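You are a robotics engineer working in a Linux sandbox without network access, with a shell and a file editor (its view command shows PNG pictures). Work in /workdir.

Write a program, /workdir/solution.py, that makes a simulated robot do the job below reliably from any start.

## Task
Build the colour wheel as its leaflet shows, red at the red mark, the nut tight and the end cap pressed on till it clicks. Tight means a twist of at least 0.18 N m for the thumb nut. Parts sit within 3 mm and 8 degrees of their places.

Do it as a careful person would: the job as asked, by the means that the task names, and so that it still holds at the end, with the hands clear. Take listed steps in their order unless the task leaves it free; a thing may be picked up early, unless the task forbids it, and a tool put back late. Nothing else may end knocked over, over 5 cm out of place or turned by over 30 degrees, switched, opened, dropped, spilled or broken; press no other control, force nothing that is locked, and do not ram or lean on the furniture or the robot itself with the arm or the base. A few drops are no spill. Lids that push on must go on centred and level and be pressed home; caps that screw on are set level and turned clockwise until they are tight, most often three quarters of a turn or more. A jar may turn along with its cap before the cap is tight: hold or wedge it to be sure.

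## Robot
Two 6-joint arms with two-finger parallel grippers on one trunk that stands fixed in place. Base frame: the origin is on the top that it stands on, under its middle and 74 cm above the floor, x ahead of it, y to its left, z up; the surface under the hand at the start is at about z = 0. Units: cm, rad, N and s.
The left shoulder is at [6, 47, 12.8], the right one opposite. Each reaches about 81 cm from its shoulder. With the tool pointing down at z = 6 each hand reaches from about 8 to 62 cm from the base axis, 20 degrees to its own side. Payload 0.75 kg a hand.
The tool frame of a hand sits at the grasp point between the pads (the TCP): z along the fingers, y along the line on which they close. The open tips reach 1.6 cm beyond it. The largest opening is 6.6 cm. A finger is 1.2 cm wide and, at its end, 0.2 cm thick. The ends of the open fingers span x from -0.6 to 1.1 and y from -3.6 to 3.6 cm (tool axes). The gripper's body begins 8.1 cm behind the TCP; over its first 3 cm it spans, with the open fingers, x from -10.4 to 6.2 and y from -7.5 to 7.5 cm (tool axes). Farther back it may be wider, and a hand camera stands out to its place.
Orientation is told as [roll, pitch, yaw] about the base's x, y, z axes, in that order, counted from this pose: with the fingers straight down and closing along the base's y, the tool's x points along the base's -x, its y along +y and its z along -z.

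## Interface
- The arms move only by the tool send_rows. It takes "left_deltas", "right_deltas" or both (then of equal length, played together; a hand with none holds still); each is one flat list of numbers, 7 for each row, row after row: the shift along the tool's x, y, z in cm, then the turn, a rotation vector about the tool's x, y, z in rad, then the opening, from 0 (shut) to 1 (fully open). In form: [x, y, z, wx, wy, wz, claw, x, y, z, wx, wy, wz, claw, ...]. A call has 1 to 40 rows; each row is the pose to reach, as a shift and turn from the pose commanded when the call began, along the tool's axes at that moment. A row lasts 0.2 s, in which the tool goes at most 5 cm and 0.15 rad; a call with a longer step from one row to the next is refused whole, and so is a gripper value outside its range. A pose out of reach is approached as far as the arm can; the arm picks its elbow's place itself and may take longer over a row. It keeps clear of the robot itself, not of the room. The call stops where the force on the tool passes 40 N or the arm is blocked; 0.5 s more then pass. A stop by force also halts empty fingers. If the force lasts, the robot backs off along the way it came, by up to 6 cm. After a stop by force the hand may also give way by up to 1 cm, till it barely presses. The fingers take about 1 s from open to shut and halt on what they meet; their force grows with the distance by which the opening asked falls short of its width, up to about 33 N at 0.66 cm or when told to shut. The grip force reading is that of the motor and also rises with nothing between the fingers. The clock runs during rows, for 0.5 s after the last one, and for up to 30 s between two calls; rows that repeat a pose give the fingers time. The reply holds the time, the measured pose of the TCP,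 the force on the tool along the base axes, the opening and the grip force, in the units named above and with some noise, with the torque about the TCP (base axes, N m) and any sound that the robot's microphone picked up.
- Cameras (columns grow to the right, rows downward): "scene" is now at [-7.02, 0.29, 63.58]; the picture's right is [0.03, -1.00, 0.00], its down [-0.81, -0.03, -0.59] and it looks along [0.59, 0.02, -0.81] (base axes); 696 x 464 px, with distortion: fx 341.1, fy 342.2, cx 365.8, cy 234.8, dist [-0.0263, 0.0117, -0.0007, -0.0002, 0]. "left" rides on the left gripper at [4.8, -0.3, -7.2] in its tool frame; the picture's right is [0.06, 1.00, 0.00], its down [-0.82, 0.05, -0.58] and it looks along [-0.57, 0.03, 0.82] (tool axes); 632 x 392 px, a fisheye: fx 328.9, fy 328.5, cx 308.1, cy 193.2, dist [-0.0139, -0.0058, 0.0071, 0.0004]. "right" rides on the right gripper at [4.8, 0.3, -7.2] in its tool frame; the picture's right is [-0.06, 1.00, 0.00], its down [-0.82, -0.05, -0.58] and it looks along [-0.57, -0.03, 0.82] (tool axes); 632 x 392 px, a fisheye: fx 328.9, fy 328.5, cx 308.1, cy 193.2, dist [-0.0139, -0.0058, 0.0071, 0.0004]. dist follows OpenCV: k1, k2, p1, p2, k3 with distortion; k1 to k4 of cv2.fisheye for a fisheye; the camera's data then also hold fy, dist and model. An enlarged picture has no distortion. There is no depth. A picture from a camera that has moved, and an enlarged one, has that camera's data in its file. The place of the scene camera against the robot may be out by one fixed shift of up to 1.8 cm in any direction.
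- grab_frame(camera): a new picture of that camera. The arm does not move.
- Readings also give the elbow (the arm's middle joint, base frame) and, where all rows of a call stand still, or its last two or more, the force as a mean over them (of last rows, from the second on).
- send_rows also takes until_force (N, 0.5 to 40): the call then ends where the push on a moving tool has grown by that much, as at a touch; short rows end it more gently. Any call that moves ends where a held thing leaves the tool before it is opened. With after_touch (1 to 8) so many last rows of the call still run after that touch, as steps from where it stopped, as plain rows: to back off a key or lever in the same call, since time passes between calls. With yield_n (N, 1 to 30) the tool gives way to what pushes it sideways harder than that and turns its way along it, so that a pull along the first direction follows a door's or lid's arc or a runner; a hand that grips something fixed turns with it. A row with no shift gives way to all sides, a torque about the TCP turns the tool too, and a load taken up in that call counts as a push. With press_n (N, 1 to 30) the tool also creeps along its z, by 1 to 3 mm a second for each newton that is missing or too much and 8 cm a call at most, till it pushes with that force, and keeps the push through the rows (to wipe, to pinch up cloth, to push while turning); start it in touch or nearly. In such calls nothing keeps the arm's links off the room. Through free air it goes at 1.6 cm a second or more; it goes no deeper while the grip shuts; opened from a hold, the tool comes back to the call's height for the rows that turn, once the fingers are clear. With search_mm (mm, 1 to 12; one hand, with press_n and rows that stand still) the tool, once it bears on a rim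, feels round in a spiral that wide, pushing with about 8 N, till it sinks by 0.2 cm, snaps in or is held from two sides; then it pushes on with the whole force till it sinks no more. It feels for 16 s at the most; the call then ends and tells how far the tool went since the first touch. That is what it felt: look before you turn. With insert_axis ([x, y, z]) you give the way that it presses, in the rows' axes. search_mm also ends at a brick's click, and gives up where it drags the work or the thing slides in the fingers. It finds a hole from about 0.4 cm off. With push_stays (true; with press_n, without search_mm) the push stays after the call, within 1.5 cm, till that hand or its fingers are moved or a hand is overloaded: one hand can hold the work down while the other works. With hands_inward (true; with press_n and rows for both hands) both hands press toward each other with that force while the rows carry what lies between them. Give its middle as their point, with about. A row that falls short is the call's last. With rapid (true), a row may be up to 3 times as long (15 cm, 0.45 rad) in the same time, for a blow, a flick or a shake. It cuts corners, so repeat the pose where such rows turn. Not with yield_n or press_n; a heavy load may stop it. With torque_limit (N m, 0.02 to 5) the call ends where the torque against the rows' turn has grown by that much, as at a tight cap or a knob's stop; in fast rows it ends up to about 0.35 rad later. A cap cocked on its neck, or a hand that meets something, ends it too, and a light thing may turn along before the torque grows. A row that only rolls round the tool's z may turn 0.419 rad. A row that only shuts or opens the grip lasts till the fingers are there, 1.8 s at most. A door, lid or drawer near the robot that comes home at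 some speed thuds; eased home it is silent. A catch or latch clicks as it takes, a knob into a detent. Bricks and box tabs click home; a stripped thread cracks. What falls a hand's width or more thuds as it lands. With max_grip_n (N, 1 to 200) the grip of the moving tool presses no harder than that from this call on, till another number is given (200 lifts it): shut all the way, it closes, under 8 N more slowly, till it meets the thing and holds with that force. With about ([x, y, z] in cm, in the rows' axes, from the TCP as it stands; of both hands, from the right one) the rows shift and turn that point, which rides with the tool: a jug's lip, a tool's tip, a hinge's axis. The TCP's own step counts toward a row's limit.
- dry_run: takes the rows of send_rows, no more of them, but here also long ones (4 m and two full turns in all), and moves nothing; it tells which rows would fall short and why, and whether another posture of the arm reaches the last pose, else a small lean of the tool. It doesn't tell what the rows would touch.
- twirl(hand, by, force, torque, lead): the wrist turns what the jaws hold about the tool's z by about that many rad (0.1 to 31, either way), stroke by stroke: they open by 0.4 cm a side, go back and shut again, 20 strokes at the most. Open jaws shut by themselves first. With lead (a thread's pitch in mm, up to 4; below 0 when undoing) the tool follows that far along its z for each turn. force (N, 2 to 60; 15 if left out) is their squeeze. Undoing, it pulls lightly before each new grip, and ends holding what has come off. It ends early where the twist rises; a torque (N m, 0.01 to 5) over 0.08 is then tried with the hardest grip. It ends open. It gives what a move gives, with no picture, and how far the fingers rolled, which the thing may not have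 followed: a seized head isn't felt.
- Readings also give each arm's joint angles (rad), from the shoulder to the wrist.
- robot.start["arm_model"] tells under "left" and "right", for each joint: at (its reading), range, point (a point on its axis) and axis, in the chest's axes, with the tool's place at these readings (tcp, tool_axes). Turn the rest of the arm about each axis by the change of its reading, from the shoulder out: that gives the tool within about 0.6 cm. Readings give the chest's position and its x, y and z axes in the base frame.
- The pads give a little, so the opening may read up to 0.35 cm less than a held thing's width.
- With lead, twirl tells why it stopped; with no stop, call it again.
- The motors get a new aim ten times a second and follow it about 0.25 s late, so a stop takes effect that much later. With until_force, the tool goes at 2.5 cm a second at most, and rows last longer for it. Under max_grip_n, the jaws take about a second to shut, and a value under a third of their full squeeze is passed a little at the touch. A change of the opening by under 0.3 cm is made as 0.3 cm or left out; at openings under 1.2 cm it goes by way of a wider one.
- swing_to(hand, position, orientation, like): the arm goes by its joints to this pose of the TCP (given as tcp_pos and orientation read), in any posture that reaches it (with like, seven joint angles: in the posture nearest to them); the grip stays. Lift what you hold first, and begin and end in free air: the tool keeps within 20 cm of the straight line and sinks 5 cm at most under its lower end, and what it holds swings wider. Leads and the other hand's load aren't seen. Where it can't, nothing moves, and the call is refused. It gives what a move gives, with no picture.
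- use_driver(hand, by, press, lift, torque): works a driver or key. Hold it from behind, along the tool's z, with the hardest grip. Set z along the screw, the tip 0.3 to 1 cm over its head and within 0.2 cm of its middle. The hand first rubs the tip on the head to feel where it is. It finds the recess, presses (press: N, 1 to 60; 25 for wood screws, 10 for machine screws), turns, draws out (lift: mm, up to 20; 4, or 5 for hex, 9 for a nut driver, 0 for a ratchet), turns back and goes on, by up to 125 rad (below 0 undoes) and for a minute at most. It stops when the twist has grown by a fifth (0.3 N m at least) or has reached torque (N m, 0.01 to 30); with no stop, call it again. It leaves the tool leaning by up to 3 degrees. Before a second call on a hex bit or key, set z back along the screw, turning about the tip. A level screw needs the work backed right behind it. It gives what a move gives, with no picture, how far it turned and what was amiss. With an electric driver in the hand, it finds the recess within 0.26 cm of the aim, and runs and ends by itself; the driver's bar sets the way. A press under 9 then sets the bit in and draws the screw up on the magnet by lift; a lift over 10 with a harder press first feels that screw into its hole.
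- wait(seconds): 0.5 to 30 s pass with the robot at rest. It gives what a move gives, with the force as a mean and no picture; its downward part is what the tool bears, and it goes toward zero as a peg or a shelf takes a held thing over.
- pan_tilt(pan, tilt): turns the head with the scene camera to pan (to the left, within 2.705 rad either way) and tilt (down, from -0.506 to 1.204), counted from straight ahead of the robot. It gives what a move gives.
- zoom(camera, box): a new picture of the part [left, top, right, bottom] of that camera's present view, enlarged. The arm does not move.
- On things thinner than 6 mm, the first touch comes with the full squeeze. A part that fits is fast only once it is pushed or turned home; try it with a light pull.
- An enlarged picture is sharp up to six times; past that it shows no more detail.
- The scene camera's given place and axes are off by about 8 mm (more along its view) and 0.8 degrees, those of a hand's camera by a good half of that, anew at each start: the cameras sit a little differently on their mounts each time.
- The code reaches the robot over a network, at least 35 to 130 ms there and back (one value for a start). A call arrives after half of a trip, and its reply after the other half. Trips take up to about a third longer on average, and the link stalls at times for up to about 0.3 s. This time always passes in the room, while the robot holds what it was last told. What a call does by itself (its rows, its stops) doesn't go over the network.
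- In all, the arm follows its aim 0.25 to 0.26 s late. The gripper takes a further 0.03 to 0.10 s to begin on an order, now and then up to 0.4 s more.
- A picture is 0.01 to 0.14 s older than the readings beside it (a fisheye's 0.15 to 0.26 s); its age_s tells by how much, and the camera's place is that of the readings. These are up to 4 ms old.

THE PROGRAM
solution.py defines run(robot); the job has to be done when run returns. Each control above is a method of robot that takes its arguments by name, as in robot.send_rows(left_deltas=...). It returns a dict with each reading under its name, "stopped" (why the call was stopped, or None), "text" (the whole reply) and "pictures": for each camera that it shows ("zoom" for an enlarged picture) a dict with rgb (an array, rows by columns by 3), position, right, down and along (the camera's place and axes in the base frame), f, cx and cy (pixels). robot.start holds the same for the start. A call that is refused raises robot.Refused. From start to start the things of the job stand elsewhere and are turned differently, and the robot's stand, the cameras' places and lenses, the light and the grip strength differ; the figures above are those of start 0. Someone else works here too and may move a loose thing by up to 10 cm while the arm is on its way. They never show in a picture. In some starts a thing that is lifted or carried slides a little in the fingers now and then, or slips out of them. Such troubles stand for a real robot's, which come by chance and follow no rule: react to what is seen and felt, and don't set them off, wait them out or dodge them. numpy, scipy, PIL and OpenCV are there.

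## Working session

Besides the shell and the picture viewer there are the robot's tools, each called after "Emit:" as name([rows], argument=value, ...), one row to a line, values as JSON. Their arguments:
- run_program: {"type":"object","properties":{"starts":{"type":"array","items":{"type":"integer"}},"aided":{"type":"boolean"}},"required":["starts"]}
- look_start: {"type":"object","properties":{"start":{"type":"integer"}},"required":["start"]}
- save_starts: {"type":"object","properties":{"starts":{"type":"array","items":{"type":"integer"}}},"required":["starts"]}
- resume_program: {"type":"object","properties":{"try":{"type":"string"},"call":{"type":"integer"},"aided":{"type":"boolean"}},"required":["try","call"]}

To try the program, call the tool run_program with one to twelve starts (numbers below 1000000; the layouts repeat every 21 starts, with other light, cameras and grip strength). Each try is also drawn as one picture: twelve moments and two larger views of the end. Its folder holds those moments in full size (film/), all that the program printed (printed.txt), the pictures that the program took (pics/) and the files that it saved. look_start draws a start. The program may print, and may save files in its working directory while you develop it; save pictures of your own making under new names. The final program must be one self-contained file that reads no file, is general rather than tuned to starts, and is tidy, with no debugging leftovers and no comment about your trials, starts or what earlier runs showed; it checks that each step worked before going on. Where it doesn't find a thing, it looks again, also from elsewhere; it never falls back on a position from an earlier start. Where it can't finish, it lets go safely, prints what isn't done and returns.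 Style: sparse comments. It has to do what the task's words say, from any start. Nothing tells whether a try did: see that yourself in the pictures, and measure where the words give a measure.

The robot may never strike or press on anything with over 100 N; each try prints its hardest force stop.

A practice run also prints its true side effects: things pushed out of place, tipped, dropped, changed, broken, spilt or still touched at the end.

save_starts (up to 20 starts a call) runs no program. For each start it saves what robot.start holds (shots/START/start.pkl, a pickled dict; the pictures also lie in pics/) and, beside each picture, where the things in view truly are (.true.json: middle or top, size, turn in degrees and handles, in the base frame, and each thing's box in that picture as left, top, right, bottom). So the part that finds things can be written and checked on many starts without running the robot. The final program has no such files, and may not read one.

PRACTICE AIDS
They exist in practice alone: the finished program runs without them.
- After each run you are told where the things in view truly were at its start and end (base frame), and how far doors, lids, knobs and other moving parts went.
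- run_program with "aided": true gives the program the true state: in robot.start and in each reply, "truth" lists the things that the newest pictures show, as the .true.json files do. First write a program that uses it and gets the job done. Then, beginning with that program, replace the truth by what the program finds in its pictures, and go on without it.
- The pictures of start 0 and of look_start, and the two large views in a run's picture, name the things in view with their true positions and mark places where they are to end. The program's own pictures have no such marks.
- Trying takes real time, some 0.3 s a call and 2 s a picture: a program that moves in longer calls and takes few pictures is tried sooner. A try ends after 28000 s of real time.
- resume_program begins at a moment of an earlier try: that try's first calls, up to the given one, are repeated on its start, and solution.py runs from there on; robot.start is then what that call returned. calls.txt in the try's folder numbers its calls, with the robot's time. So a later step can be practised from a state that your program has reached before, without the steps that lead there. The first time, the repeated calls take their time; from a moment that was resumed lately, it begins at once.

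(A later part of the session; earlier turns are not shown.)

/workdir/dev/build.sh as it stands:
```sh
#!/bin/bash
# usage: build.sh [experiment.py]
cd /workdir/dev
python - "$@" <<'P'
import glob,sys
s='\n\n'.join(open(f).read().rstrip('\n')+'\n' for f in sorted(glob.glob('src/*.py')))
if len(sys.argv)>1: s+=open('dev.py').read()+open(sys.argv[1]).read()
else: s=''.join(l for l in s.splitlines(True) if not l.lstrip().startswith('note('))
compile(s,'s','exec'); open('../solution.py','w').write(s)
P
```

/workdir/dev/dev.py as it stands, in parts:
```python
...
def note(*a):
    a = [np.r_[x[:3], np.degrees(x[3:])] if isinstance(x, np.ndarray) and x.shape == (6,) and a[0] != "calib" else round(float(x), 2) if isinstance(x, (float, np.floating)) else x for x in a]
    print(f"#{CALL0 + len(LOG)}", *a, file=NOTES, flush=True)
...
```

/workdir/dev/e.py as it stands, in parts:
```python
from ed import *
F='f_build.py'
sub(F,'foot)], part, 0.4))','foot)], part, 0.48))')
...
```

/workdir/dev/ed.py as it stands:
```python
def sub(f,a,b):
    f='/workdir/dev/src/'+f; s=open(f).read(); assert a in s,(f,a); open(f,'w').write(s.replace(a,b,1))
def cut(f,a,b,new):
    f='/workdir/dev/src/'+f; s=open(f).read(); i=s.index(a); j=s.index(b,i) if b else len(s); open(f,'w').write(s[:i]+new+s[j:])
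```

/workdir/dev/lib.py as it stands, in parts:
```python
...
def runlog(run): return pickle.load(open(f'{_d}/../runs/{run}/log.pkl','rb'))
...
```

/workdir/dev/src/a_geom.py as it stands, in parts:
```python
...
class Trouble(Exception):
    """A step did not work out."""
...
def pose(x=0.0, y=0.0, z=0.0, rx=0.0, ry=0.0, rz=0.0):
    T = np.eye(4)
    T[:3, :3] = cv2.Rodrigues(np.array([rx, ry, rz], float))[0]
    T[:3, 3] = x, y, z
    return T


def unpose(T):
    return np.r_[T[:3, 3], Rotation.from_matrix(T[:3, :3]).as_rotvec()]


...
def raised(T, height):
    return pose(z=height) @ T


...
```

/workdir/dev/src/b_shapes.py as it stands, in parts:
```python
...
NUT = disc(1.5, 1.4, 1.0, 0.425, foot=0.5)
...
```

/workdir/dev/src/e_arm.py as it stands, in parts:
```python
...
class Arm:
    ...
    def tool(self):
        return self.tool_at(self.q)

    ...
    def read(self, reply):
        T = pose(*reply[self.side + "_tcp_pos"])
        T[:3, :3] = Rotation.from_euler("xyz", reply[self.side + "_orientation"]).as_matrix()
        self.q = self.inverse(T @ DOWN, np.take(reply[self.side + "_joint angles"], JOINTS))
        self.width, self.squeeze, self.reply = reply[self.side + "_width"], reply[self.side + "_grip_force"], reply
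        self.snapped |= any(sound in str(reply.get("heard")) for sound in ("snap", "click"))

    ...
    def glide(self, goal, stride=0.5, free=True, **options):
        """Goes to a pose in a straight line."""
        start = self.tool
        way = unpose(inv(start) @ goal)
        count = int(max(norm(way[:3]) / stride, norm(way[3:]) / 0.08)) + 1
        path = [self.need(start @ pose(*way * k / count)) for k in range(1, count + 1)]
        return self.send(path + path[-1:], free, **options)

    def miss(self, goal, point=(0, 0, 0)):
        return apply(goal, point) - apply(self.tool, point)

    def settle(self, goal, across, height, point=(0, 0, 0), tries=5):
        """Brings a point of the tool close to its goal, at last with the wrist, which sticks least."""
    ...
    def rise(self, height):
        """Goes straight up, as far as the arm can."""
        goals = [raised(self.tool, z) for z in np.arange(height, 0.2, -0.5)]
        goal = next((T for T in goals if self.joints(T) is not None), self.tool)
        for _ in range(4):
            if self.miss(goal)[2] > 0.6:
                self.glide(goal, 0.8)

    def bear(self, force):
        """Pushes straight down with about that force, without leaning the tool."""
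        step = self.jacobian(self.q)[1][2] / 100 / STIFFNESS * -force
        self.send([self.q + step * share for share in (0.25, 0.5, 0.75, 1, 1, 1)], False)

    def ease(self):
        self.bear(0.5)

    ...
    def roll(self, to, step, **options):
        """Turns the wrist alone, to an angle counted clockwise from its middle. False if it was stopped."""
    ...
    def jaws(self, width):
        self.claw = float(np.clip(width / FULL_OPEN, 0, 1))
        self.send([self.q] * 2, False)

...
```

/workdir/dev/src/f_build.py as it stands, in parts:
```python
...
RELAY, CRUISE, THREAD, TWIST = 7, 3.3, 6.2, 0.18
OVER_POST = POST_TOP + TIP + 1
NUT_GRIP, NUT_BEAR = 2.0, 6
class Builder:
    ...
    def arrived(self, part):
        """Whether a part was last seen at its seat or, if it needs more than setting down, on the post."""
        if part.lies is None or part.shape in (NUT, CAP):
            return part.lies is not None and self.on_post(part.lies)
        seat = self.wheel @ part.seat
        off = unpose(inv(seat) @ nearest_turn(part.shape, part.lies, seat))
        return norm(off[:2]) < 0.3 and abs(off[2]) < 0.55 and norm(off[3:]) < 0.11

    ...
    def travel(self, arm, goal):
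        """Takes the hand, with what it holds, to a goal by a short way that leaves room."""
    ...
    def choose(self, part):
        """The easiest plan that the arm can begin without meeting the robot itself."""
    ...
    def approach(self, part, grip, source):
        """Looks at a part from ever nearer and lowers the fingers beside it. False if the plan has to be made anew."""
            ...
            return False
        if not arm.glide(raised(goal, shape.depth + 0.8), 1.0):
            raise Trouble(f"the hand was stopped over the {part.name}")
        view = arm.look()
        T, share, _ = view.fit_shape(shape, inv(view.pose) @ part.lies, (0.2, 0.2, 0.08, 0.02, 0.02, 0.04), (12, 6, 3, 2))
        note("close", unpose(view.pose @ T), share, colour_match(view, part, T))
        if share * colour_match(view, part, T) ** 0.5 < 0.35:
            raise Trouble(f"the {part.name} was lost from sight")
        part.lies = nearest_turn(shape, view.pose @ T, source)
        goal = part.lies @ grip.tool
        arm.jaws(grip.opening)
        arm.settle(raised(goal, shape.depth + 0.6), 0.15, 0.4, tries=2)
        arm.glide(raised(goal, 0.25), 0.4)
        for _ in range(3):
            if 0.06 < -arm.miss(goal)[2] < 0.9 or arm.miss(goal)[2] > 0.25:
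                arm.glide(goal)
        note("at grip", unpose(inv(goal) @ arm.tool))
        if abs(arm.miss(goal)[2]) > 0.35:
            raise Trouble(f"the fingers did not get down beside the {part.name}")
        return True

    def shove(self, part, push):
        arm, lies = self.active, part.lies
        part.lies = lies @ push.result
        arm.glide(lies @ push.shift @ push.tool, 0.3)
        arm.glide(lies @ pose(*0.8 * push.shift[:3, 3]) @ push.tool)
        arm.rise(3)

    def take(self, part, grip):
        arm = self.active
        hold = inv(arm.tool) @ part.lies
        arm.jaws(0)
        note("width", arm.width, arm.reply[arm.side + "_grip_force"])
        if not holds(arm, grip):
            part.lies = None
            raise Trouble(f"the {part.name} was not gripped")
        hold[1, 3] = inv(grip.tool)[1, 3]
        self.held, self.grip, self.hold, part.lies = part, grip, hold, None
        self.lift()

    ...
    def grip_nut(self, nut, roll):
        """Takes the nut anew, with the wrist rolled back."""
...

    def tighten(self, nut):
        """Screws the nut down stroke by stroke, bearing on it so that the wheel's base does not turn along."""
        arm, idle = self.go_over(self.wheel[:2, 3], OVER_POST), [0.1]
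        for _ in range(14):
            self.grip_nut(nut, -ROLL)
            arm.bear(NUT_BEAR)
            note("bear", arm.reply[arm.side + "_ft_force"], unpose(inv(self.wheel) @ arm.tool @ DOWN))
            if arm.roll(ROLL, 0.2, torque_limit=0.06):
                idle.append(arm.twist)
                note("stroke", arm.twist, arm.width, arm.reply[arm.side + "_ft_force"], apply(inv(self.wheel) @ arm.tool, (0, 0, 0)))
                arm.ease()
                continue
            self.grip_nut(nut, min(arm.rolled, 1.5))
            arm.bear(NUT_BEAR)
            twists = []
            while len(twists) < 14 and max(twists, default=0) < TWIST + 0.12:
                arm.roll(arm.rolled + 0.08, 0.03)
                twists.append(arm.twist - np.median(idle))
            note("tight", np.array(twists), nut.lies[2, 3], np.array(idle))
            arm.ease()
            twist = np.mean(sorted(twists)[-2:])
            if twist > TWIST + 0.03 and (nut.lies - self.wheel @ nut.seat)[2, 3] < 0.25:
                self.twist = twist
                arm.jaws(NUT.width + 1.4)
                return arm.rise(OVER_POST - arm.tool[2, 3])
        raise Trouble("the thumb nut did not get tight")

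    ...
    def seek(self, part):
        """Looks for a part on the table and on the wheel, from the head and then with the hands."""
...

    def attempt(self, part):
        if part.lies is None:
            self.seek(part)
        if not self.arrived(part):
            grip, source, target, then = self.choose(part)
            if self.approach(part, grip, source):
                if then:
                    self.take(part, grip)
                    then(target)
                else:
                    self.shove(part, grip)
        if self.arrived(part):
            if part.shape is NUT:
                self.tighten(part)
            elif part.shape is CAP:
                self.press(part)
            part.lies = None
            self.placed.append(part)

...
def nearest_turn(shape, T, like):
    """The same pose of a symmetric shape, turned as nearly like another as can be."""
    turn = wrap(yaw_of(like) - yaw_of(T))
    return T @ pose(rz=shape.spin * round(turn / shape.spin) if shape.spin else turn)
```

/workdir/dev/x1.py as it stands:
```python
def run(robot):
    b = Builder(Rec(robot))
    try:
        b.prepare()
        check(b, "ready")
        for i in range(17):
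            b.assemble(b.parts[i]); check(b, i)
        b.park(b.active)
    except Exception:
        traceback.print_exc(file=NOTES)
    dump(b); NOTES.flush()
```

View /tmp/a.png

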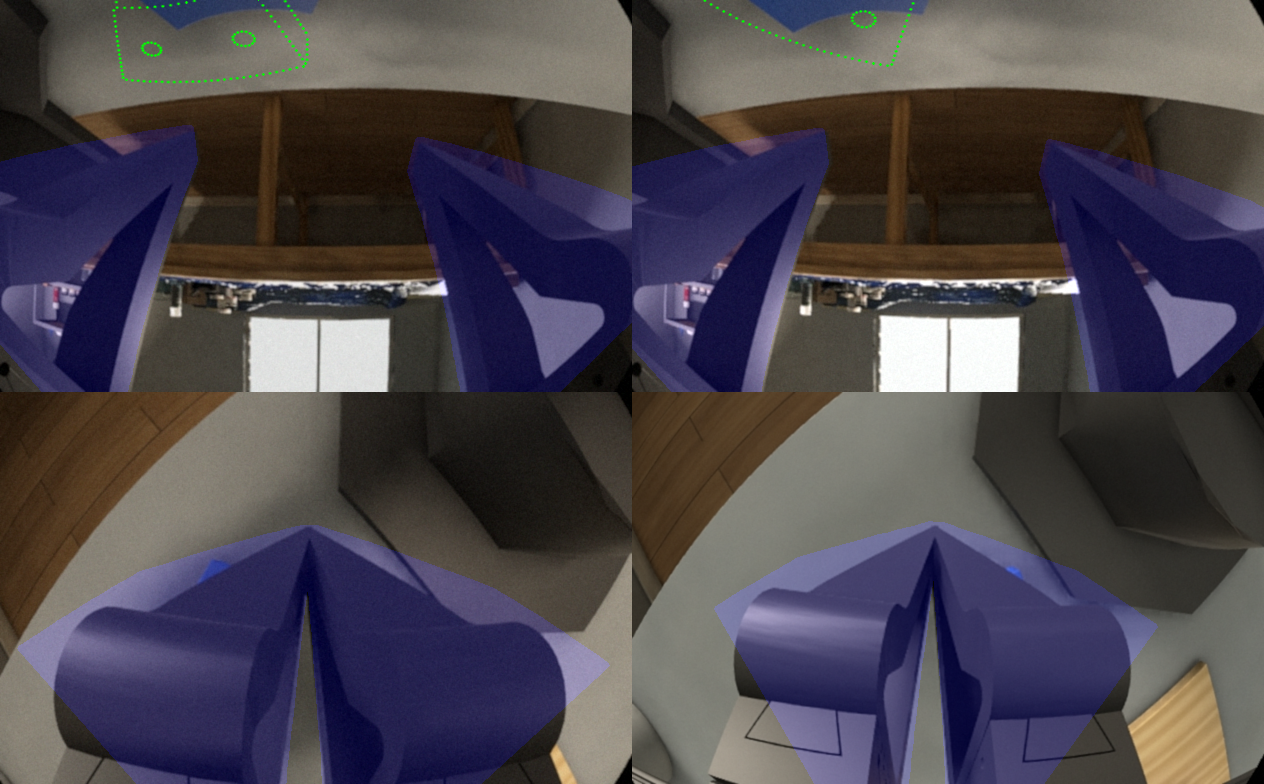

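```bash
cd /workdir/dev; export OMP_NUM_THREADS=1 OPENBLAS_NUM_THREADS=1; awk -F'[# ]' '$2>=322 && $2<=346' ../runs/024_start17/notes.txt | cut -c1-180; echo; awk -F'[# ]' '$2>=366 && $2<=400' ../runs/024_start6/notes.txt | grep -v -E "miss|way" | cut -c1-150; echo; awk -F'[# ]' '$2>=596 && $2<=622' ../runs/024_start9/notes.txt | grep -v -E "miss|way" | cut -c1-150;  grep " wheel \[" ../runs/024_start9/notes.txt | grep -v "on wheel" | tail -6
```

```text
#324 plan white block 7.45 right [ -0.3   0.    3.3   0.    0.  180. ] [-8.05 12.98 -1.8  -0.09  0.11 22.68] [  3.76  -0.    -0.     0.    -0.   -90.  ] fit 39.27
#324 way [0, 37, 1] [0, 0] 3
#328 found white block 0.89 [-7.91 13.07 -1.77 -0.02 -0.58 22.83]
#330 close [-7.93 13.07 -1.78 -0.   -0.58 22.87] 0.94 0.94
#331   miss [0.01 0.14 0.35] [ 0.56  0.35 -0.09]
#335 at grip [ 0.13 -0.01 -0.43 -0.08  0.14 -0.03]
#335 TROUBLE the fingers did not get down beside the white block
#338 plan white block 8.73 right [ -0.3   0.    3.3   0.    0.  180. ] [-7.93 13.07 -1.78 -0.   -0.58 22.87] [  3.76  -0.    -0.     0.    -0.   -90.  ] fit 39.29
#338 way [0, 1] [0] 1
#341 found white block 0.82 [-8.08 13.14 -1.9   1.58  1.5  23.47]
#343 close [-8.19 13.18 -1.97  3.67  2.49 23.85] 0.81 0.94
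#344   miss [-0.03 -0.07 -0.28] [ 1.94 -0.74 -0.61]
#345   miss [-0.01  0.02 -0.03] [ 0.17 -0.01  0.25]

#369 hold [-0.    0.1  -0.01 -0.57  0.08 -1.43] 0.98 112
#369 wheel [ 0.04  0.12 -0.16  0.05  0.1   0.45] 0.76 151
#370 over [-0.07  0.42  2.96  0.04 -0.02 -0.03]
#371 between [-0.    0.27  1.81  0.05 -0.04 -0.  ]
#373 aimed [ 0.01  0.01  1.85 -0.54 -0.24  0.3 ]
#374 in [ 0.32 -0.13  1.21 -0.3  -0.88  0.21]
#375 TEXT the left tool went since the first touch: [-0.21, 0.4, -0.02]
#376 STOP stopped in row 2 (left hand): the force on the tool changed by as much as was asked; the commanded pose now lies on the row's line, as far a
#376 searched [-0.04 -0.35  1.2  -0.17 -1.95 -0.19]
#379 hold [-0.09 -0.    0.06 -0.34  2.04 -0.15] 0.97 110
#379 wheel [-0.24  0.54 -0.14 -0.04  0.12 -1.03] 0.79 150
#381 over [-0.05  0.41  2.94  0.6   0.52  0.02]
#382 between [ 0.02  0.28  2.06  0.02  0.17 -0.24]
#384 aimed [-0.02  0.06  1.85 -0.31 -0.68  0.43]
#385 in [ 0.09  0.13  1.61 -0.13 -1.49  0.59]
#386 STOP stopped in row 2 (left hand): it sank and bears again, or is held from two sides; the commanded pose is now the measured one
#386 TEXT the left tool went since the first touch: [-0.6, -0.11, -0.27]
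#386 searched [ 0.2  -0.46  1.36  0.34 -1.81  0.54]
#389 hold [ 0.13  0.02  0.04  0.73 -2.75  0.07] 0.96 110
#389 wheel [-0.49  0.76 -0.18 -0.09  0.17 -1.35] 0.79 149
#391 over [ 0.04  0.33  3.16 -0.53 -0.14  0.5 ]
#392 between [ 0.16  0.38  1.78  0.17 -0.3   0.06]
#394 aimed [ 0.02 -0.02  1.79  0.02  0.14  0.2 ]
#395 in [ 0.05 -0.07  1.1   0.08 -0.34  0.36]
#396 STOP stopped in row 2 (left hand): it sank and bears again, or is held from two sides; the commanded pose is now the measured one
#396 TEXT the left tool went since the first touch: [-0.03, 0.01, -0.96]
#396 searched [ 0.12 -0.05  0.13  0.49 -2.01  1.26]
#397 down [ 0.17 -0.01  0.14  0.54 -1.89  1.18]
#400 wheel [-0.44  0.79 -0.12 -0.15  0.07 -2.07] 0.87 264
#400 on wheel white block [-0.05 -0.03  0.08 -0.27 -0.05  0.82] 0.96 0.93
#400 CHECKPOINT 8

#598 hold [-0.08  0.02 -0.02 -0.18 -0.48  0.03] 0.94 59
#598 wheel [ 0.35 -0.36 -0.02  0.26 -0.02 -0.26] 0.79 231
#601 aimed [ 0.05 -0.05  8.69 -0.04 -0.63  0.15]
#602 in [ 0.02  0.03  7.97  0.65 -0.81  0.12] [4.3, 9.1, 2.5]
#603 TEXT the right tool went since the first touch: [-0.31, -0.57, -0.16]
#604 STOP stopped in row 2 (right hand): the force on the tool changed by as much as was asked; the commanded pose now lies on the row's line, as far 
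#604 searched [-0.29 -0.55  6.05  2.32 -1.21  3.02] [5.3, 7.4, 5.0]
#607 hold [-0.06  0.03  0.12 -0.74  1.46  0.01] 0.92 61
#607 wheel [ 0.21 -0.49 -0.04  0.2  -0.08  0.29] 0.85 214
#612 aimed [-0.03 -0.01  8.77  0.36 -0.04 -0.06]
#613 in [-0.01 -0.02  7.5   0.07 -0.2   0.23] [-0.9, -2.3, 1.0]
#613 searched [-0.01 -0.02  7.5   0.07 -0.2   0.23] [-0.9, -2.3, 1.0]
#614 slid [-0.02  0.03  6.21  0.13 -0.09  0.13] [-2.3, -3.7, 1.1]
#617 wheel [ 0.19 -0.51 -0.06  0.22 -0.05  0.13] 0.85 300
#617 on wheel thumb nut [-0.01  0.02  0.8  -0.21  0.22 -0.03] 0.95 0.98
#617 wheel [ 0.19 -0.51 -0.06  0.22 -0.05  0.13] 0.85 300
#741 wheel [ 0.58 -0.69  0.13  0.19 -0.07 -0.53] 0.19 67
#741 wheel [ 0.18 -1.82 -0.05  0.21 -0.01  0.74] 0.86 291
#744 wheel [ 0.16 -1.85 -0.01  0.17  0.04  0.77] 0.87 302
#749 wheel [ 0.16 -1.84 -0.02  0.14  0.08  0.75] 0.83 319
#754 wheel [ 0.2  -1.85 -0.06  0.1   0.13  0.78] 0.85 323
```

```bash
cd /workdir/dev; export OMP_NUM_THREADS=1 OPENBLAS_NUM_THREADS=1; python - <<'P'
from ed import *
cut('f_build.py','''        part.lies = nearest_turn(shape, view.pose @ T, source)
        goal = part.lies @ grip.tool
''','''    def take(self''','''        part.lies = nearest_turn(shape, view.pose @ T, source)
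        arm.jaws(grip.opening)
        self.reach_down(part, part.lies @ grip.tool)
        return True

    def reach_down(self, part, goal):
        arm = self.active
        arm.settle(raised(goal, part.shape.depth + 0.6), 0.15, 0.4, tries=2)
        arm.glide(raised(goal, 0.25), 0.4)
        for _ in range(3):
            if 0.06 < -arm.miss(goal)[2] < 0.9 or arm.miss(goal)[2] > 0.25:
                arm.glide(goal)
        note("at grip", unpose(inv(goal) @ arm.tool))
        if abs(arm.miss(goal)[2]) > 0.35:
            raise Trouble(f"the fingers did not get down beside the {part.name}")

    def shove(self, part, push, source):
        arm = self.active
        arm.jaws(0)
        self.travel(arm, raised(source @ push.tool, 3))
        self.reach_down(part, source @ push.tool)
        arm.glide(source @ push.shift @ push.tool, 0.3)
        arm.glide(source @ pose(*0.8 * push.shift[:3, 3]) @ push.tool)
        arm.rise(3)

''')
cut('f_build.py','''    def attempt(self, part):''','''        if self.arrived(part):
            if part.shape is NUT''','''    def attempt(self, part):
        sought = part.lies is None
        if sought:
            self.seek(part)
        if not self.arrived(part):
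            grip, source, target, then = self.choose(part)
            if then is None:
                part.lies = None  # shut fingers hide the part, so the head has to look before and after a push
                if sought:
                    self.shove(part, grip, source)
            elif self.approach(part, grip, source):
                self.take(part, grip)
                then(target)
''')
cut('f_build.py','''            self.grip_nut(nut, min(arm.rolled, 1.5))''','''        raise Trouble("the thumb nut did not get tight")''','''            self.grip_nut(nut, min(arm.rolled, 1.5))
            twist = self.try_twist(np.median(idle))
            if twist > TWIST + 0.04 and (nut.lies - self.wheel @ nut.seat)[2, 3] < 0.25:
                self.twist = twist
                arm.jaws(NUT.width + 1.4)
                return arm.rise(OVER_POST - arm.tool[2, 3])
''')
sub('f_build.py','''    def tighten(self, nut):''','''    def try_twist(self, friction):
        """Turns on in small steps till the nut resists enough or creeps out of the grip. Returns the twist that it held."""
        arm, twists = self.active, [0.0]
        arm.bear(NUT_BEAR)
        start = arm.tool
        for _ in range(14):
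            arm.roll(arm.rolled + 0.08, 0.03)
            twists.append(arm.twist - friction)
            if np.mean(twists[-2:]) > TWIST + 0.06 or twists[-1] > 0.35 or norm(arm.miss(start)[:2]) > 0.45:
                break
        note("tight", list(np.round(twists, 2)), friction, arm.miss(start))
        arm.ease()
        return max(np.convolve(twists, (0.5, 0.5)).max(), max(twists) - 0.07)

    def tighten(self, nut):''')
P
sed -n '/def tighten/,/def press/p' src/f_build.py; grep -h tight ../runs/0[12]*/notes.txt | cut -c1-200
```

```text
    def tighten(self, nut):
        """Screws the nut down stroke by stroke, bearing on it so that the wheel's base does not turn along."""
        arm, idle = self.go_over(self.wheel[:2, 3], OVER_POST), [0.1]
        for _ in range(14):
            self.grip_nut(nut, -ROLL)
            arm.bear(NUT_BEAR)
            note("bear", arm.reply[arm.side + "_ft_force"], unpose(inv(self.wheel) @ arm.tool @ DOWN))
            if arm.roll(ROLL, 0.2, torque_limit=0.06):
                idle.append(arm.twist)
                note("stroke", arm.twist, arm.width, arm.reply[arm.side + "_ft_force"], apply(inv(self.wheel) @ arm.tool, (0, 0, 0)))
                arm.ease()
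                continue
            self.grip_nut(nut, min(arm.rolled, 1.5))
            twist = self.try_twist(np.median(idle))
            if twist > TWIST + 0.04 and (nut.lies - self.wheel @ nut.seat)[2, 3] < 0.25:
                self.twist = twist
                arm.jaws(NUT.width + 1.4)
                return arm.rise(OVER_POST - arm.tool[2, 3])
        raise Trouble("the thumb nut did not get tight")

    def press(self, cap):
#257 tight 0.12 -1.2 5.46
#258 tight 0.14 -1.15 5.46
#259 tight 0.19 -1.11 5.46
#260 tight 0.16 -1.05 5.46
#261 tight 0.17 -1.0 5.46
#262 tight 0.22 -0.95 5.46
#263 tight 0.24 -0.91 5.46
#264 tight 0.26 -0.86 5.46
#265 tight 0.33 -0.81 5.46
#266 tight 0.34 -0.76 5.46
#267 tight 0.39 -0.71 5.46
#268 tight 0.41 -0.66 5.46
#606 tight [0.05 0.08 0.12 0.15 0.27 0.21 0.26 0.22 0.21 0.21 0.04 0.09 0.17 0.1 ] 5.47 [0.1  0.12 0.11 0.11 0.11 0.09 0.12 0.11]
#799 tight [-0.08  0.11  0.28  0.33] 5.46 [0.1  0.13 0.13 0.14 0.11 0.1  0.12]
#773 tight [0.09 0.24 0.32] 5.43 [0.1  0.16 0.14 0.15 0.15 0.16 0.11]
#660 tight [0.19 0.33] 5.41 [0.1  0.15 0.13 0.14 0.11 0.09 0.13]
#648 tight [-0.06  0.08  0.15 13.18 12.61 21.2 ] 5.41 [0.1  0.15 0.11 0.08 0.06 0.07 0.1 ]
#840 tight [0.23 0.28 0.33] 5.42 [0.1  0.13 0.13 0.13 0.16 0.14 0.15]
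#666 tight [-0.05  0.21  0.36] 5.41 [0.1  0.14 0.1  0.12 0.11 0.1  0.1 ]
#722 tight [ 0.08 -0.2  -0.14 -0.01  0.11  0.23  0.23  0.22  0.19 -0.02 -0.07  0.02 -0.02 -0.01] 5.39 [0.1  0.15 0.13 0.17 0.11 0.13 0.15]
```

```bash
cd /workdir/dev; ./build.sh x1.py; cat > r.sh <<'E'
#!/bin/bash
for d in "$@"; do echo "== $d"; grep -E "TROUBLE|STOP|refused|tight|pressed|heard|Error|None [0-9.-]+$" $d/notes.txt | grep -v -E "it sank|torque grew" | cut -c1-170; echo "searches: $(grep -c 'first touch' $d/notes.txt)"; done
E
chmod +x r.sh
```

```text
(no output)
```

Emit:
run_program(starts=[23,15,10,11,12])

```text
start 23: the program ran to its end; ended at 1440 s after 754 calls; force stops 0; side effects: none; picture: runs/025_start23/film.png
truly, at the start (base frame, cm): red colour block middle [19.3, -24.8, 1.4], turned -110.0 degrees; orange colour block middle [33.7, -46.9, 1.7], turned 9.0 degrees; yellow colour block middle [5.4, 13.2, 0.8], turned 22.0 degrees; green colour block middle [33.2, 27.8, 1.7], turned -85.0 degrees; teal colour block middle [33.5, -28.7, 1.7], turned -82.0 degrees; blue colour block middle [2.8, 28.9, 0.8], turned -90.0 degrees; purple colour block middle [19.8, -37.8, 1.4], turned -108.0 degrees; pink colour block middle [49.0, 28.3, 1.7], turned -119.0 degrees; white shade block middle [41.9, 17.3, 2.3], turned -96.0 degrees; grey shade block middle [45.8, -32.0, 2.3], turned 159.0 degrees; black shade block middle [38.7, 39.5, 1.9], turned -142.0 degrees; brown shade block middle [41.0, -21.2, 2.3], turned 116.0 degrees; wooden hub middle [32.5, 17.7, 2.8], turned -90.0 degrees; pointer middle [49.9, -7.7, 1.3], turned -72.0 degrees; steel collar middle [49.2, -18.2, 1.3], turned -90.0 degrees; thumb nut middle [50.1, -23.0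, 1.6], turned 142.0 degrees
truly, at the end (base frame, cm): red colour block middle [39.7, -4.7, 3.5], turned -90.0 degrees; orange colour block middle [37.6, -9.8, 3.5], turned -135.0 degrees; yellow colour block middle [32.5, -11.9, 3.5], turned -179.0 degrees; green colour block middle [27.3, -9.7, 3.5], turned 136.0 degrees; teal colour block middle [25.2, -4.6, 3.5], turned 90.0 degrees; blue colour block middle [27.4, 0.5, 3.5], turned 45.0 degrees; purple colour block middle [32.5, 2.6, 3.5], turned 0.0 degrees; pink colour block middle [37.6, 0.5, 3.5], turned -45.0 degrees; white shade block middle [36.0, -4.6, 4.1], turned -90.0 degrees; grey shade block middle [32.5, -8.1, 4.1], turned -180.0 degrees; black shade block middle [29.0, -4.7, 4.1], turned 89.0 degrees; brown shade block middle [32.5, -1.2, 4.1], turned 0.0 degrees; wooden hub middle [32.5, -4.6, 4.6], turned -95.0 degrees; pointer middle [32.5, -4.7, 6.9], turned 179.0 degrees; steel collar middle [32.5, -4.7, 7.7], turned -121.0 degrees; thumb nut middle [32.5, -4.6, 8.8], turned 91.0 degrees
Trying again: the left hand can't reach its goal

start 15: the program ran to its end; ended at 1350 s after 774 calls; force stops 0; side effects: none; picture: runs/025_start15/film.png
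truly, at the start (base frame, cm): red colour block middle [21.7, -29.3, 1.7], turned -40.0 degrees; orange colour block middle [36.5, -44.0, 1.7], turned -103.0 degrees; yellow colour block middle [23.8, 17.9, 1.7], turned -64.0 degrees; green colour block middle [33.5, 19.3, 1.7], turned -80.0 degrees; teal colour block middle [35.2, -32.8, 1.7], turned 26.0 degrees; blue colour block middle [6.7, 17.2, 0.8], turned 149.0 degrees; purple colour block middle [20.4, -39.5, 1.6], turned -33.0 degrees; pink colour block middle [33.5, 31.3, 1.7], turned -95.0 degrees; white shade block middle [36.2, 9.8, 2.3], turned 6.0 degrees; grey shade block middle [46.7, -34.1, 2.3], turned 2.0 degrees; black shade block middle [46.3, 35.9, 2.3], turned -125.0 degrees; brown shade block middle [47.7, -26.4, 2.3], turned -76.0 degrees; wooden hub middle [45.9, 13.7, 2.8], turned -20.0 degrees; pointer middle [49.2, -4.7, 1.3], turned -87.0 degrees; steel collar middle [39.8, -18.8, 1.3], turned 43.0 degrees; thumb nut middle [48.8, -19.1, 1.6], turned 95.0 degrees
truly, at the end (base frame, cm): red colour block middle [39.2, -4.4, 3.5], turned -92.0 degrees; orange colour block middle [36.9, -9.4, 3.5], turned -137.0 degrees; yellow colour block middle [31.7, -11.3, 3.5], turned 177.0 degrees; green colour block middle [26.6, -8.9, 3.5], turned 133.0 degrees; teal colour block middle [24.8, -3.7, 3.5], turned 88.0 degrees; blue colour block middle [27.0, 1.3, 3.5], turned 43.0 degrees; purple colour block middle [32.3, 3.2, 3.5], turned -2.0 degrees; pink colour block middle [37.3, 0.9, 3.5], turned -47.0 degrees; white shade block middle [35.4, -4.1, 4.1], turned -92.0 degrees; grey shade block middle [31.8, -7.5, 4.1], turned 178.0 degrees; black shade block middle [28.5, -3.9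, 4.1], turned 88.0 degrees; brown shade block middle [32.1, -0.6, 4.1], turned -2.0 degrees; wooden hub middle [31.9, -4.0, 4.6], turned -36.0 degrees; pointer middle [32.0, -4.0, 6.9], turned 177.0 degrees; steel collar middle [31.9, -4.0, 7.7], turned -45.0 degrees; thumb nut middle [31.9, -4.0, 8.8], turned 37.0 degrees
Trying again: the pink block slid in the fingers
Trying again: a part slipped out of the right hand
Trying again: a part slipped out of the right hand
Trying again: the end cap is not where it was

start 10: the program ran to its end; ended at 1272 s after 686 calls; force stops 0; side effects: none; picture: runs/025_start10/film.png
truly, at the start (base frame, cm): red colour block middle [7.6, -27.3, 0.8], turned -37.0 degrees; orange colour block middle [34.3, -44.9, 1.7], turned -120.0 degrees; yellow colour block middle [22.5, 22.8, 1.7], turned -10.0 degrees; green colour block middle [33.5, 19.3, 1.7], turned -80.0 degrees; teal colour block middle [33.5, -28.7, 1.7], turned -82.0 degrees; blue colour block middle [6.6, 29.8, 0.8], turned -88.0 degrees; purple colour block middle [25.5, -40.7, 1.7], turned -85.0 degrees; pink colour block middle [33.2, 36.7, 1.7], turned 59.0 degrees; white shade block middle [43.4, 16.9, 2.3], turned -90.0 degrees; grey shade block middle [43.6, -36.5, 2.3], turned 72.0 degrees; black shade block middle [46.3, 36.3, 2.3], turned -141.0 degrees; brown shade block middle [41.9, -26.7, 2.3], turned -83.0 degrees; wooden hub middle [50.8, 12.6, 2.8], turned -58.0 degrees; pointer middle [49.2, -4.7, 1.3], turned -87.0 degrees; steel collar middle [51.6, -20.1, 1.3], turned 142.0 degrees; thumb nut middle [47.4, -25.2, 1.6], turned -170.0 degrees
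truly, at the end (base frame, cm): red colour block middle [39.6, -4.9, 3.5], turned -93.0 degrees; orange colour block middle [37.3, -9.9, 3.5], turned -138.0 degrees; yellow colour block middle [32.1, -11.8, 3.5], turned 178.0 degrees; green colour block middle [27.0, -9.5, 3.5], turned 133.0 degrees; teal colour block middle [25.2, -4.3, 3.5], turned 87.0 degrees; blue colour block middle [27.5, 0.7, 3.5], turned 43.0 degrees; purple colour block middle [32.7, 2.6, 3.5], turned -2.0 degrees; pink colour block middle [37.7, 0.3, 3.5], turned -47.0 degrees; white shade block middle [35.9, -4.7, 4.1], turned -92.0 degrees; grey shade block middle [32.2, -8.0, 4.1], turned 179.0 degrees; black shade block middle [28.9, -4.5, 4.1], turned 87.0 degrees; brown shade block middle [32.6, -1.2, 4.1], turned -2.0 degrees; wooden hub middle [32.4, -4.6, 4.6], turned -132.0 degrees; pointer middle [32.4, -4.6, 6.9], turned 177.0 degrees; steel collar middle [32.4, -4.6, 7.7], turned 110.0 degrees; thumb nut middle [32.4, -4.6, 8.8], turned 143.0 degrees
Trying again: the right hand can't reach its goal

start 11: the program ran to its end; ended at 1299 s after 660 calls; force stops 0; side effects: none; picture: runs/025_start11/film.png
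truly, at the start (base frame, cm): red colour block middle [13.1, -4.0, 0.8], turned 140.0 degrees; orange colour block middle [33.4, -43.3, 1.7], turned 119.0 degrees; yellow colour block middle [22.0, 13.4, 1.7], turned -5.0 degrees; green colour block middle [33.5, 19.3, 1.7], turned -80.0 degrees; teal colour block middle [33.5, -28.7, 1.7], turned -82.0 degrees; blue colour block middle [22.4, 25.5, 1.7], turned -57.0 degrees; purple colour block middle [23.4, -34.4, 1.7], turned -141.0 degrees; pink colour block middle [33.8, 34.9, 1.7], turned 77.0 degrees; white shade block middle [42.5, 13.6, 2.3], turned -29.0 degrees; grey shade block middle [44.8, -40.3, 2.3], turned 40.0 degrees; black shade block middle [49.6, 30.3, 2.3], turned -74.0 degrees; brown shade block middle [41.7, -23.3, 2.3], turned -52.0 degrees; wooden hub middle [50.8, 10.3, 2.8], turned -125.0 degrees; pointer middle [49.2, -4.7, 1.3], turned -87.0 degrees; steel collar middle [51.8, -16.0, 1.3], turned 26.0 degrees; thumb nut middle [49.7, -25.2, 1.6], turned -90.0 degrees
truly, at the end (base frame, cm): red colour block middle [39.5, -4.7, 3.5], turned -91.0 degrees; orange colour block middle [37.3, -9.7, 3.5], turned -136.0 degrees; yellow colour block middle [32.1, -11.8, 3.5], turned -180.0 degrees; green colour block middle [27.1, -9.6, 3.5], turned 135.0 degrees; teal colour block middle [25.0, -4.5, 3.5], turned 90.0 degrees; blue colour block middle [27.2, 0.6, 3.5], turned 44.0 degrees; purple colour block middle [32.4, 2.6, 3.5], turned -1.0 degrees; pink colour block middle [37.4, 0.5, 3.5], turned -46.0 degrees; white shade block middle [35.7, -4.6, 4.1], turned -90.0 degrees; grey shade block middle [32.2, -8.0, 4.1], turned 179.0 degrees; black shade block middle [28.8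, -4.6, 4.1], turned 89.0 degrees; brown shade block middle [32.3, -1.2, 4.1], turned -1.0 degrees; wooden hub middle [32.2, -4.6, 4.6], turned 177.0 degrees; pointer middle [32.2, -4.6, 6.9], turned -180.0 degrees; steel collar middle [32.3, -4.5, 7.7], turned 101.0 degrees; thumb nut middle [32.2, -4.6, 8.8], turned -143.0 degrees

start 12: the program ran to its end; ended at 1428 s after 759 calls; force stops 0; side effects: none; picture: runs/025_start12/film.png
truly, at the start (base frame, cm): red colour block middle [22.3, -23.8, 1.7], turned 102.0 degrees; orange colour block middle [36.7, -47.4, 1.6], turned -105.0 degrees; yellow colour block middle [18.3, 16.2, 1.3], turned -15.0 degrees; green colour block middle [33.5, 19.3, 1.7], turned -80.0 degrees; teal colour block middle [33.5, -28.7, 1.7], turned -82.0 degrees; blue colour block middle [12.7, 27.5, 0.8], turned -36.0 degrees; purple colour block middle [25.1, -34.7, 1.7], turned 162.0 degrees; pink colour block middle [36.6, 38.2, 1.6], turned 51.0 degrees; white shade block middle [41.1, 10.1, 2.3], turned 14.0 degrees; grey shade block middle [45.1, -41.2, 2.3], turned -145.0 degrees; black shade block middle [47.0, 38.8, 2.0], turned -10.0 degrees; brown shade block middle [42.2, -23.7, 2.3], turned -96.0 degrees; wooden hub middle [49.7, 11.5, 2.8], turned -62.0 degrees; pointer middle [49.2, -4.7, 1.3], turned -87.0 degrees; steel collar middle [36.8, -18.3, 1.3], turned -113.0 degrees; thumb nut middle [50.1, -18.1, 1.6], turned -58.0 degrees
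truly, at the end (base frame, cm): red colour block middle [39.5, -4.5, 3.5], turned -90.0 degrees; orange colour block middle [37.3, -9.6, 3.5], turned -136.0 degrees; yellow colour block middle [32.2, -11.7, 3.5], turned 180.0 degrees; green colour block middle [27.1, -9.6, 3.5], turned 135.0 degrees; teal colour block middle [25.0, -4.5, 3.5], turned 90.0 degrees; blue colour block middle [27.2, 0.6, 3.5], turned 45.0 degrees; purple colour block middle [32.3, 2.8, 3.5], turned 0.0 degrees; pink colour block middle [37.4, 0.6, 3.5], turned -45.0 degrees; white shade block middle [35.7, -4.5, 4.1], turned -90.0 degrees; grey shade block middle [32.3, -7.9, 4.1], turned 180.0 degrees; black shade block middle [28.8, -4.5, 4.1], turned 90.0 degrees; brown shade block middle [32.3, -1.0, 4.1], turned 0.0 degrees; wooden hub middle [32.2, -4.4, 4.6], turned -98.0 degrees; pointer middle [32.3, -4.4, 6.9], turned -180.0 degrees; steel collar middle [32.3, -4.4, 7.7], turned -83.0 degrees; thumb nut middle [32.2, -4.5, 8.8], turned -138.0 degrees
Trying again: a part slipped out of the right hand
Trying again: the red block is not where it was
Trying again: the yellow block slid in the fingers
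Trying again: the black block was not gripped
```

```bash
cd /workdir/dev; ./r.sh ../runs/025_start*; cp -r src src_025
```

```text
== ../runs/025_start10
#346 STOP stopped in row 1 (left hand): the force on the tool changed by as much as was asked; the commanded pose now lies on the row's line, as far along as the tool got
#640 tight [np.float64(0.0), np.float64(0.09), np.float64(-0.1), np.float64(-0.03), np.float64(0.04), np.float64(0.08), np.float64(0.14), np.float64(0.22), np.float64(0.2
#680 TEXT heard: snap
#680 pressed [-0.17 -0.07 -0.07 -0.15 -0.2   0.29] [-3.4, -4.0, 12.4] 0.0
searches: 5
== ../runs/025_start11
#615 tight [np.float64(0.0), np.float64(0.24), np.float64(0.28)] 0.11 [-0.03 -0.    0.01]
#654 TEXT heard: snap
#654 pressed [ 0.11 -0.07 -0.05 -0.3  -0.35  0.13] [-1.7, -4.0, 14.2] 0.0
searches: 4
== ../runs/025_start12
#52 STOP stopped in row 22 (right hand): the held thing left the tool; the commanded pose is now the measured one
#52 TROUBLE a part slipped out of the right hand
#68 TROUBLE the red block is not where it was
#80 plan red block 22.71 right [  -4.72   -1.12    2.     -0.     -0.   -112.5 ] [ -3.46 -11.21  -1.08   0.96   2.76 159.06] [ -9.45 -11.2   -0.98   0.85   2.74 155.45] N
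#185 TROUBLE the yellow block slid in the fingers
#454 TROUBLE the black block was not gripped
#544 STOP stopped in row 6 (left hand): the force on the tool changed by as much as was asked; the commanded pose now lies on the row's line, as far along as the tool got
#717 tight [np.float64(0.0), np.float64(0.32), np.float64(0.26)] 0.12 [ 0.07 -0.09 -0.  ]
#753 TEXT heard: snap
#753 pressed [-0.15 -0.04 -0.04 -0.14  0.18  0.12] [-1.5, -0.9, 10.6] 0.0
searches: 1
== ../runs/025_start15
#245 plan purple block 30.8 right [ 2.4  -3.09  1.95 -8.49 24.84 37.09] [-11.46 -34.69  -1.92   3.78 -16.85 -31.4 ] [ -9.97 -28.9   -1.56   3.15 -16.92 -27.19] None 1.1
#256 plan purple block 31.08 right [ 2.4  -3.09  1.95 -8.49 24.84 37.09] [-11.46 -34.7   -1.93   3.76 -16.89 -31.35] [ -9.97 -28.9   -1.57   3.13 -16.97 -27.15] None 1.1
#323 TROUBLE the pink block slid in the fingers
#465 STOP stopped in row 4 (right hand): the held thing left the tool; the commanded pose is now the measured one
#465 TROUBLE a part slipped out of the right hand
#573 STOP stopped in row 9 (right hand): the held thing left the tool; the commanded pose is now the measured one
#573 TROUBLE a part slipped out of the right hand
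#715 tight [np.float64(0.0), np.float64(0.24), np.float64(0.33)] 0.09 [-0.   -0.03  0.01]
#724 TROUBLE the end cap is not where it was
#768 TEXT heard: snap
#768 pressed [ 0.    0.01 -0.05 -0.66 -0.51  0.07] [-0.4, -0.2, 14.4] 0.0
searches: 3
== ../runs/025_start23
#197 plan blue block 41.16 left [  1.77  -3.7    2.18 -32.93 -29.   -93.1 ] [-29.25  33.65  -2.73  -0.09  -0.19 -90.02] [-23.51  35.37  -2.73  -0.1   -0.18 -85.78] None 3
#207 plan blue block 40.93 left [  1.77  -3.7    2.18 -32.93 -29.   -93.1 ] [-29.25  33.66  -2.73  -0.16  -0.16 -90.  ] [-23.51  35.38  -2.74  -0.17  -0.15 -85.76] None 3
#356 TROUBLE the left hand can't reach its goal
#709 tight [np.float64(0.0), np.float64(0.23), np.float64(0.22), np.float64(0.04), np.float64(0.06)] 0.1 [ 0.27 -0.36 -0.  ]
#748 TEXT heard: snap
#748 pressed [ 0.09 -0.15 -0.04  0.01  0.01  0.11] [0.0, -1.3, 13.7] 0.0
searches: 3
```

```bash
cd /workdir/dev; export OMP_NUM_THREADS=1 OPENBLAS_NUM_THREADS=1; cat > nut.py <<'P'
from lib import *
import re
for run in sys.argv[1:]:
    run=os.path.basename(run); d=runlog(run); t=open(f'../runs/{run}/notes.txt').read()
    for m in re.finditer(r'#(\d+) tight',t):
        e=int(m[1]); print(run)
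        s=e
        while 'torque_limit' not in d['log'][s-1][1]: s-=1
        w=[l for l in t.splitlines() if ' wheel [' in l and 'on wheel' not in l]
        print('   ',[l[:62] for l in w if int(l[1:].split()[0])<s][-1],'|',[l[:62] for l in w if int(l[1:].split()[0])>s][-1])
        for i in range(s,e+1):
            n,k,r=d['log'][i-1]
            if n!='send_rows': continue
            side='right' if 'right_deltas' in k else 'left'
            if r[side+'_grip_force']>5: print('  ',i,round(k[side+'_deltas'][-2],2),'w',r[side+'_width'],'g',r[side+'_grip_force'],'tz',r[side+'_wrist_torque'][2],'F',r[side+'_ft_force'],'q6',r[side+'_joint angles'][-1],r[side+'_tcp_pos'])
P
python nut.py ../runs/025_start23 ../runs/025_start10 ../runs/025_start11 ../runs/025_start15
```

```text
025_start23
    #622 wheel [ 0.25 -0.07 -0.06 -0.01  0.07  0.15] 0.87 305 | #741 wheel [ 0.28  0.05 -0.08  0.02  0.09 -0.09] 0.86 358
   700 2.84 w 2.73 g 21.9 tz -0.25 F [-1.5, -1.5, 0.4] q6 2.169 [32.67, -4.98, 9.92]
   704 -0.0 w 2.75 g 22.3 tz 0.02 F [-2.5, -3.6, -0.3] q6 1.494 [32.67, -5.04, 9.94]
   705 -0.0 w 2.75 g 22.2 tz 0.05 F [-7.2, -12.6, 2.8] q6 1.494 [32.67, -5.02, 9.94]
   706 0.08 w 2.78 g 22.2 tz 0.33 F [-5.4, -7.9, 2.9] q6 1.557 [32.59, -4.98, 9.91]
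   707 0.08 w 2.81 g 22.1 tz 0.32 F [-4.6, -8.6, 2.7] q6 1.642 [32.54, -4.9, 9.92]
   708 0.08 w 2.84 g 21.7 tz 0.14 F [-4.7, -6.3, 2.9] q6 1.721 [32.47, -4.79, 9.92]
   709 0.08 w 2.75 g 22.3 tz 0.16 F [-5.1, -7.1, 1.0] q6 1.806 [32.4, -4.66, 9.94]
025_start10
    #549 wheel [ 0.26 -0.07 -0.03 -0.06  0.23 -1.84] 0.83 255 | #675 wheel [ 0.23  0.12 -0.06 -0.    0.23 -2.18] 0.87 311
   623 2.85 w 2.7 g 24.4 tz -0.26 F [4.0, 6.3, 5.2] q6 1.836 [32.27, -4.59, 10.06]
   628 -0.0 w 2.9 g 23.6 tz -0.1 F [-1.7, -2.2, 0.3] q6 1.496 [32.5, -4.75, 10.12]
   629 0.0 w 2.9 g 23.9 tz 0.03 F [-4.1, -7.8, 5.7] q6 1.496 [32.5, -4.75, 10.12]
   630 0.08 w 2.9 g 23.6 tz 0.2 F [0.3, -1.2, 8.6] q6 1.56 [32.51, -4.74, 10.08]
   631 0.08 w 2.82 g 24.3 tz 0.01 F [-2.5, -4.7, 6.4] q6 1.651 [32.49, -4.7, 10.03]
   632 0.08 w 2.74 g 23.6 tz 0.08 F [-0.8, -3.6, 7.0] q6 1.731 [32.42, -4.61, 10.01]
   633 0.08 w 2.7 g 23.6 tz 0.15 F [0.9, 0.6, 7.8] q6 1.801 [32.42, -4.6, 9.98]
   634 0.08 w 2.7 g 24.2 tz 0.19 F [0.3, -0.7, 7.7] q6 1.881 [32.42, -4.6, 9.96]
   635 0.08 w 2.7 g 23.6 tz 0.25 F [2.0, 1.7, 8.2] q6 1.965 [32.41, -4.61, 9.94]
   636 0.08 w 2.7 g 24.1 tz 0.33 F [-3.6, -6.1, 4.8] q6 2.032 [32.4, -4.59, 9.93]
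   637 0.08 w 2.72 g 24.2 tz 0.34 F [0.5, -0.8, 7.6] q6 2.115 [32.4, -4.54, 9.93]
   638 0.08 w 2.75 g 23.7 tz 0.3 F [1.7, 2.6, 7.6] q6 2.199 [32.38, -4.44, 9.93]
   639 0.08 w 2.77 g 23.9 tz 0.3 F [-2.1, -3.0, 2.7] q6 2.279 [32.38, -4.34, 9.94]
   640 0.08 w 2.74 g 23.8 tz 0.31 F [-1.0, -1.2, 2.0] q6 2.354 [32.38, -4.26, 9.93]
025_start11
    #532 wheel [ 0.11  0.18 -0.07  0.07  0.04 -0.49] 0.91 317 | #649 wheel [ 0.05  0.15 -0.09  0.06  0.06 -0.67] 0.89 360
   608 2.85 w 2.72 g 21.2 tz -0.29 F [0.7, 3.3, 2.9] q6 2.264 [32.19, -4.52, 9.78]
   612 -0.0 w 2.69 g 20.9 tz 0.04 F [-2.0, -3.0, 0.6] q6 1.492 [32.19, -4.57, 9.77]
   613 0.0 w 2.72 g 21.2 tz 0.01 F [-7.2, -12.7, 2.6] q6 1.492 [32.21, -4.55, 9.76]
   614 0.08 w 2.72 g 20.5 tz 0.35 F [-2.7, -7.8, 2.9] q6 1.552 [32.21, -4.55, 9.76]
   615 0.08 w 2.72 g 20.6 tz 0.39 F [0.3, 0.3, 10.0] q6 1.634 [32.24, -4.55, 9.75]
025_start15
    #632 wheel [-0.15  0.51 -0.05 -0.05  0.08 -1.59] 0.86 308 | #762 wheel [-0.23  0.66 -0.05 -0.04  0.12 -2.25] 0.85 345
   708 2.85 w 2.7 g 29.1 tz -0.32 F [-3.0, -3.8, 0.0] q6 2.197 [32.23, -4.32, 9.85]
   712 0.0 w 2.73 g 28.8 tz -0.05 F [1.3, 2.1, 1.4] q6 1.496 [32.23, -4.32, 9.83]
   713 0.0 w 2.73 g 29.2 tz 0.13 F [-7.5, -13.0, 1.8] q6 1.494 [32.24, -4.3, 9.83]
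   714 0.08 w 2.73 g 29.5 tz 0.33 F [-2.3, -5.0, 7.0] q6 1.56 [32.24, -4.29, 9.83]
   715 0.08 w 2.73 g 29.3 tz 0.42 F [0.7, -0.4, 9.1] q6 1.635 [32.24, -4.27, 9.82]
```

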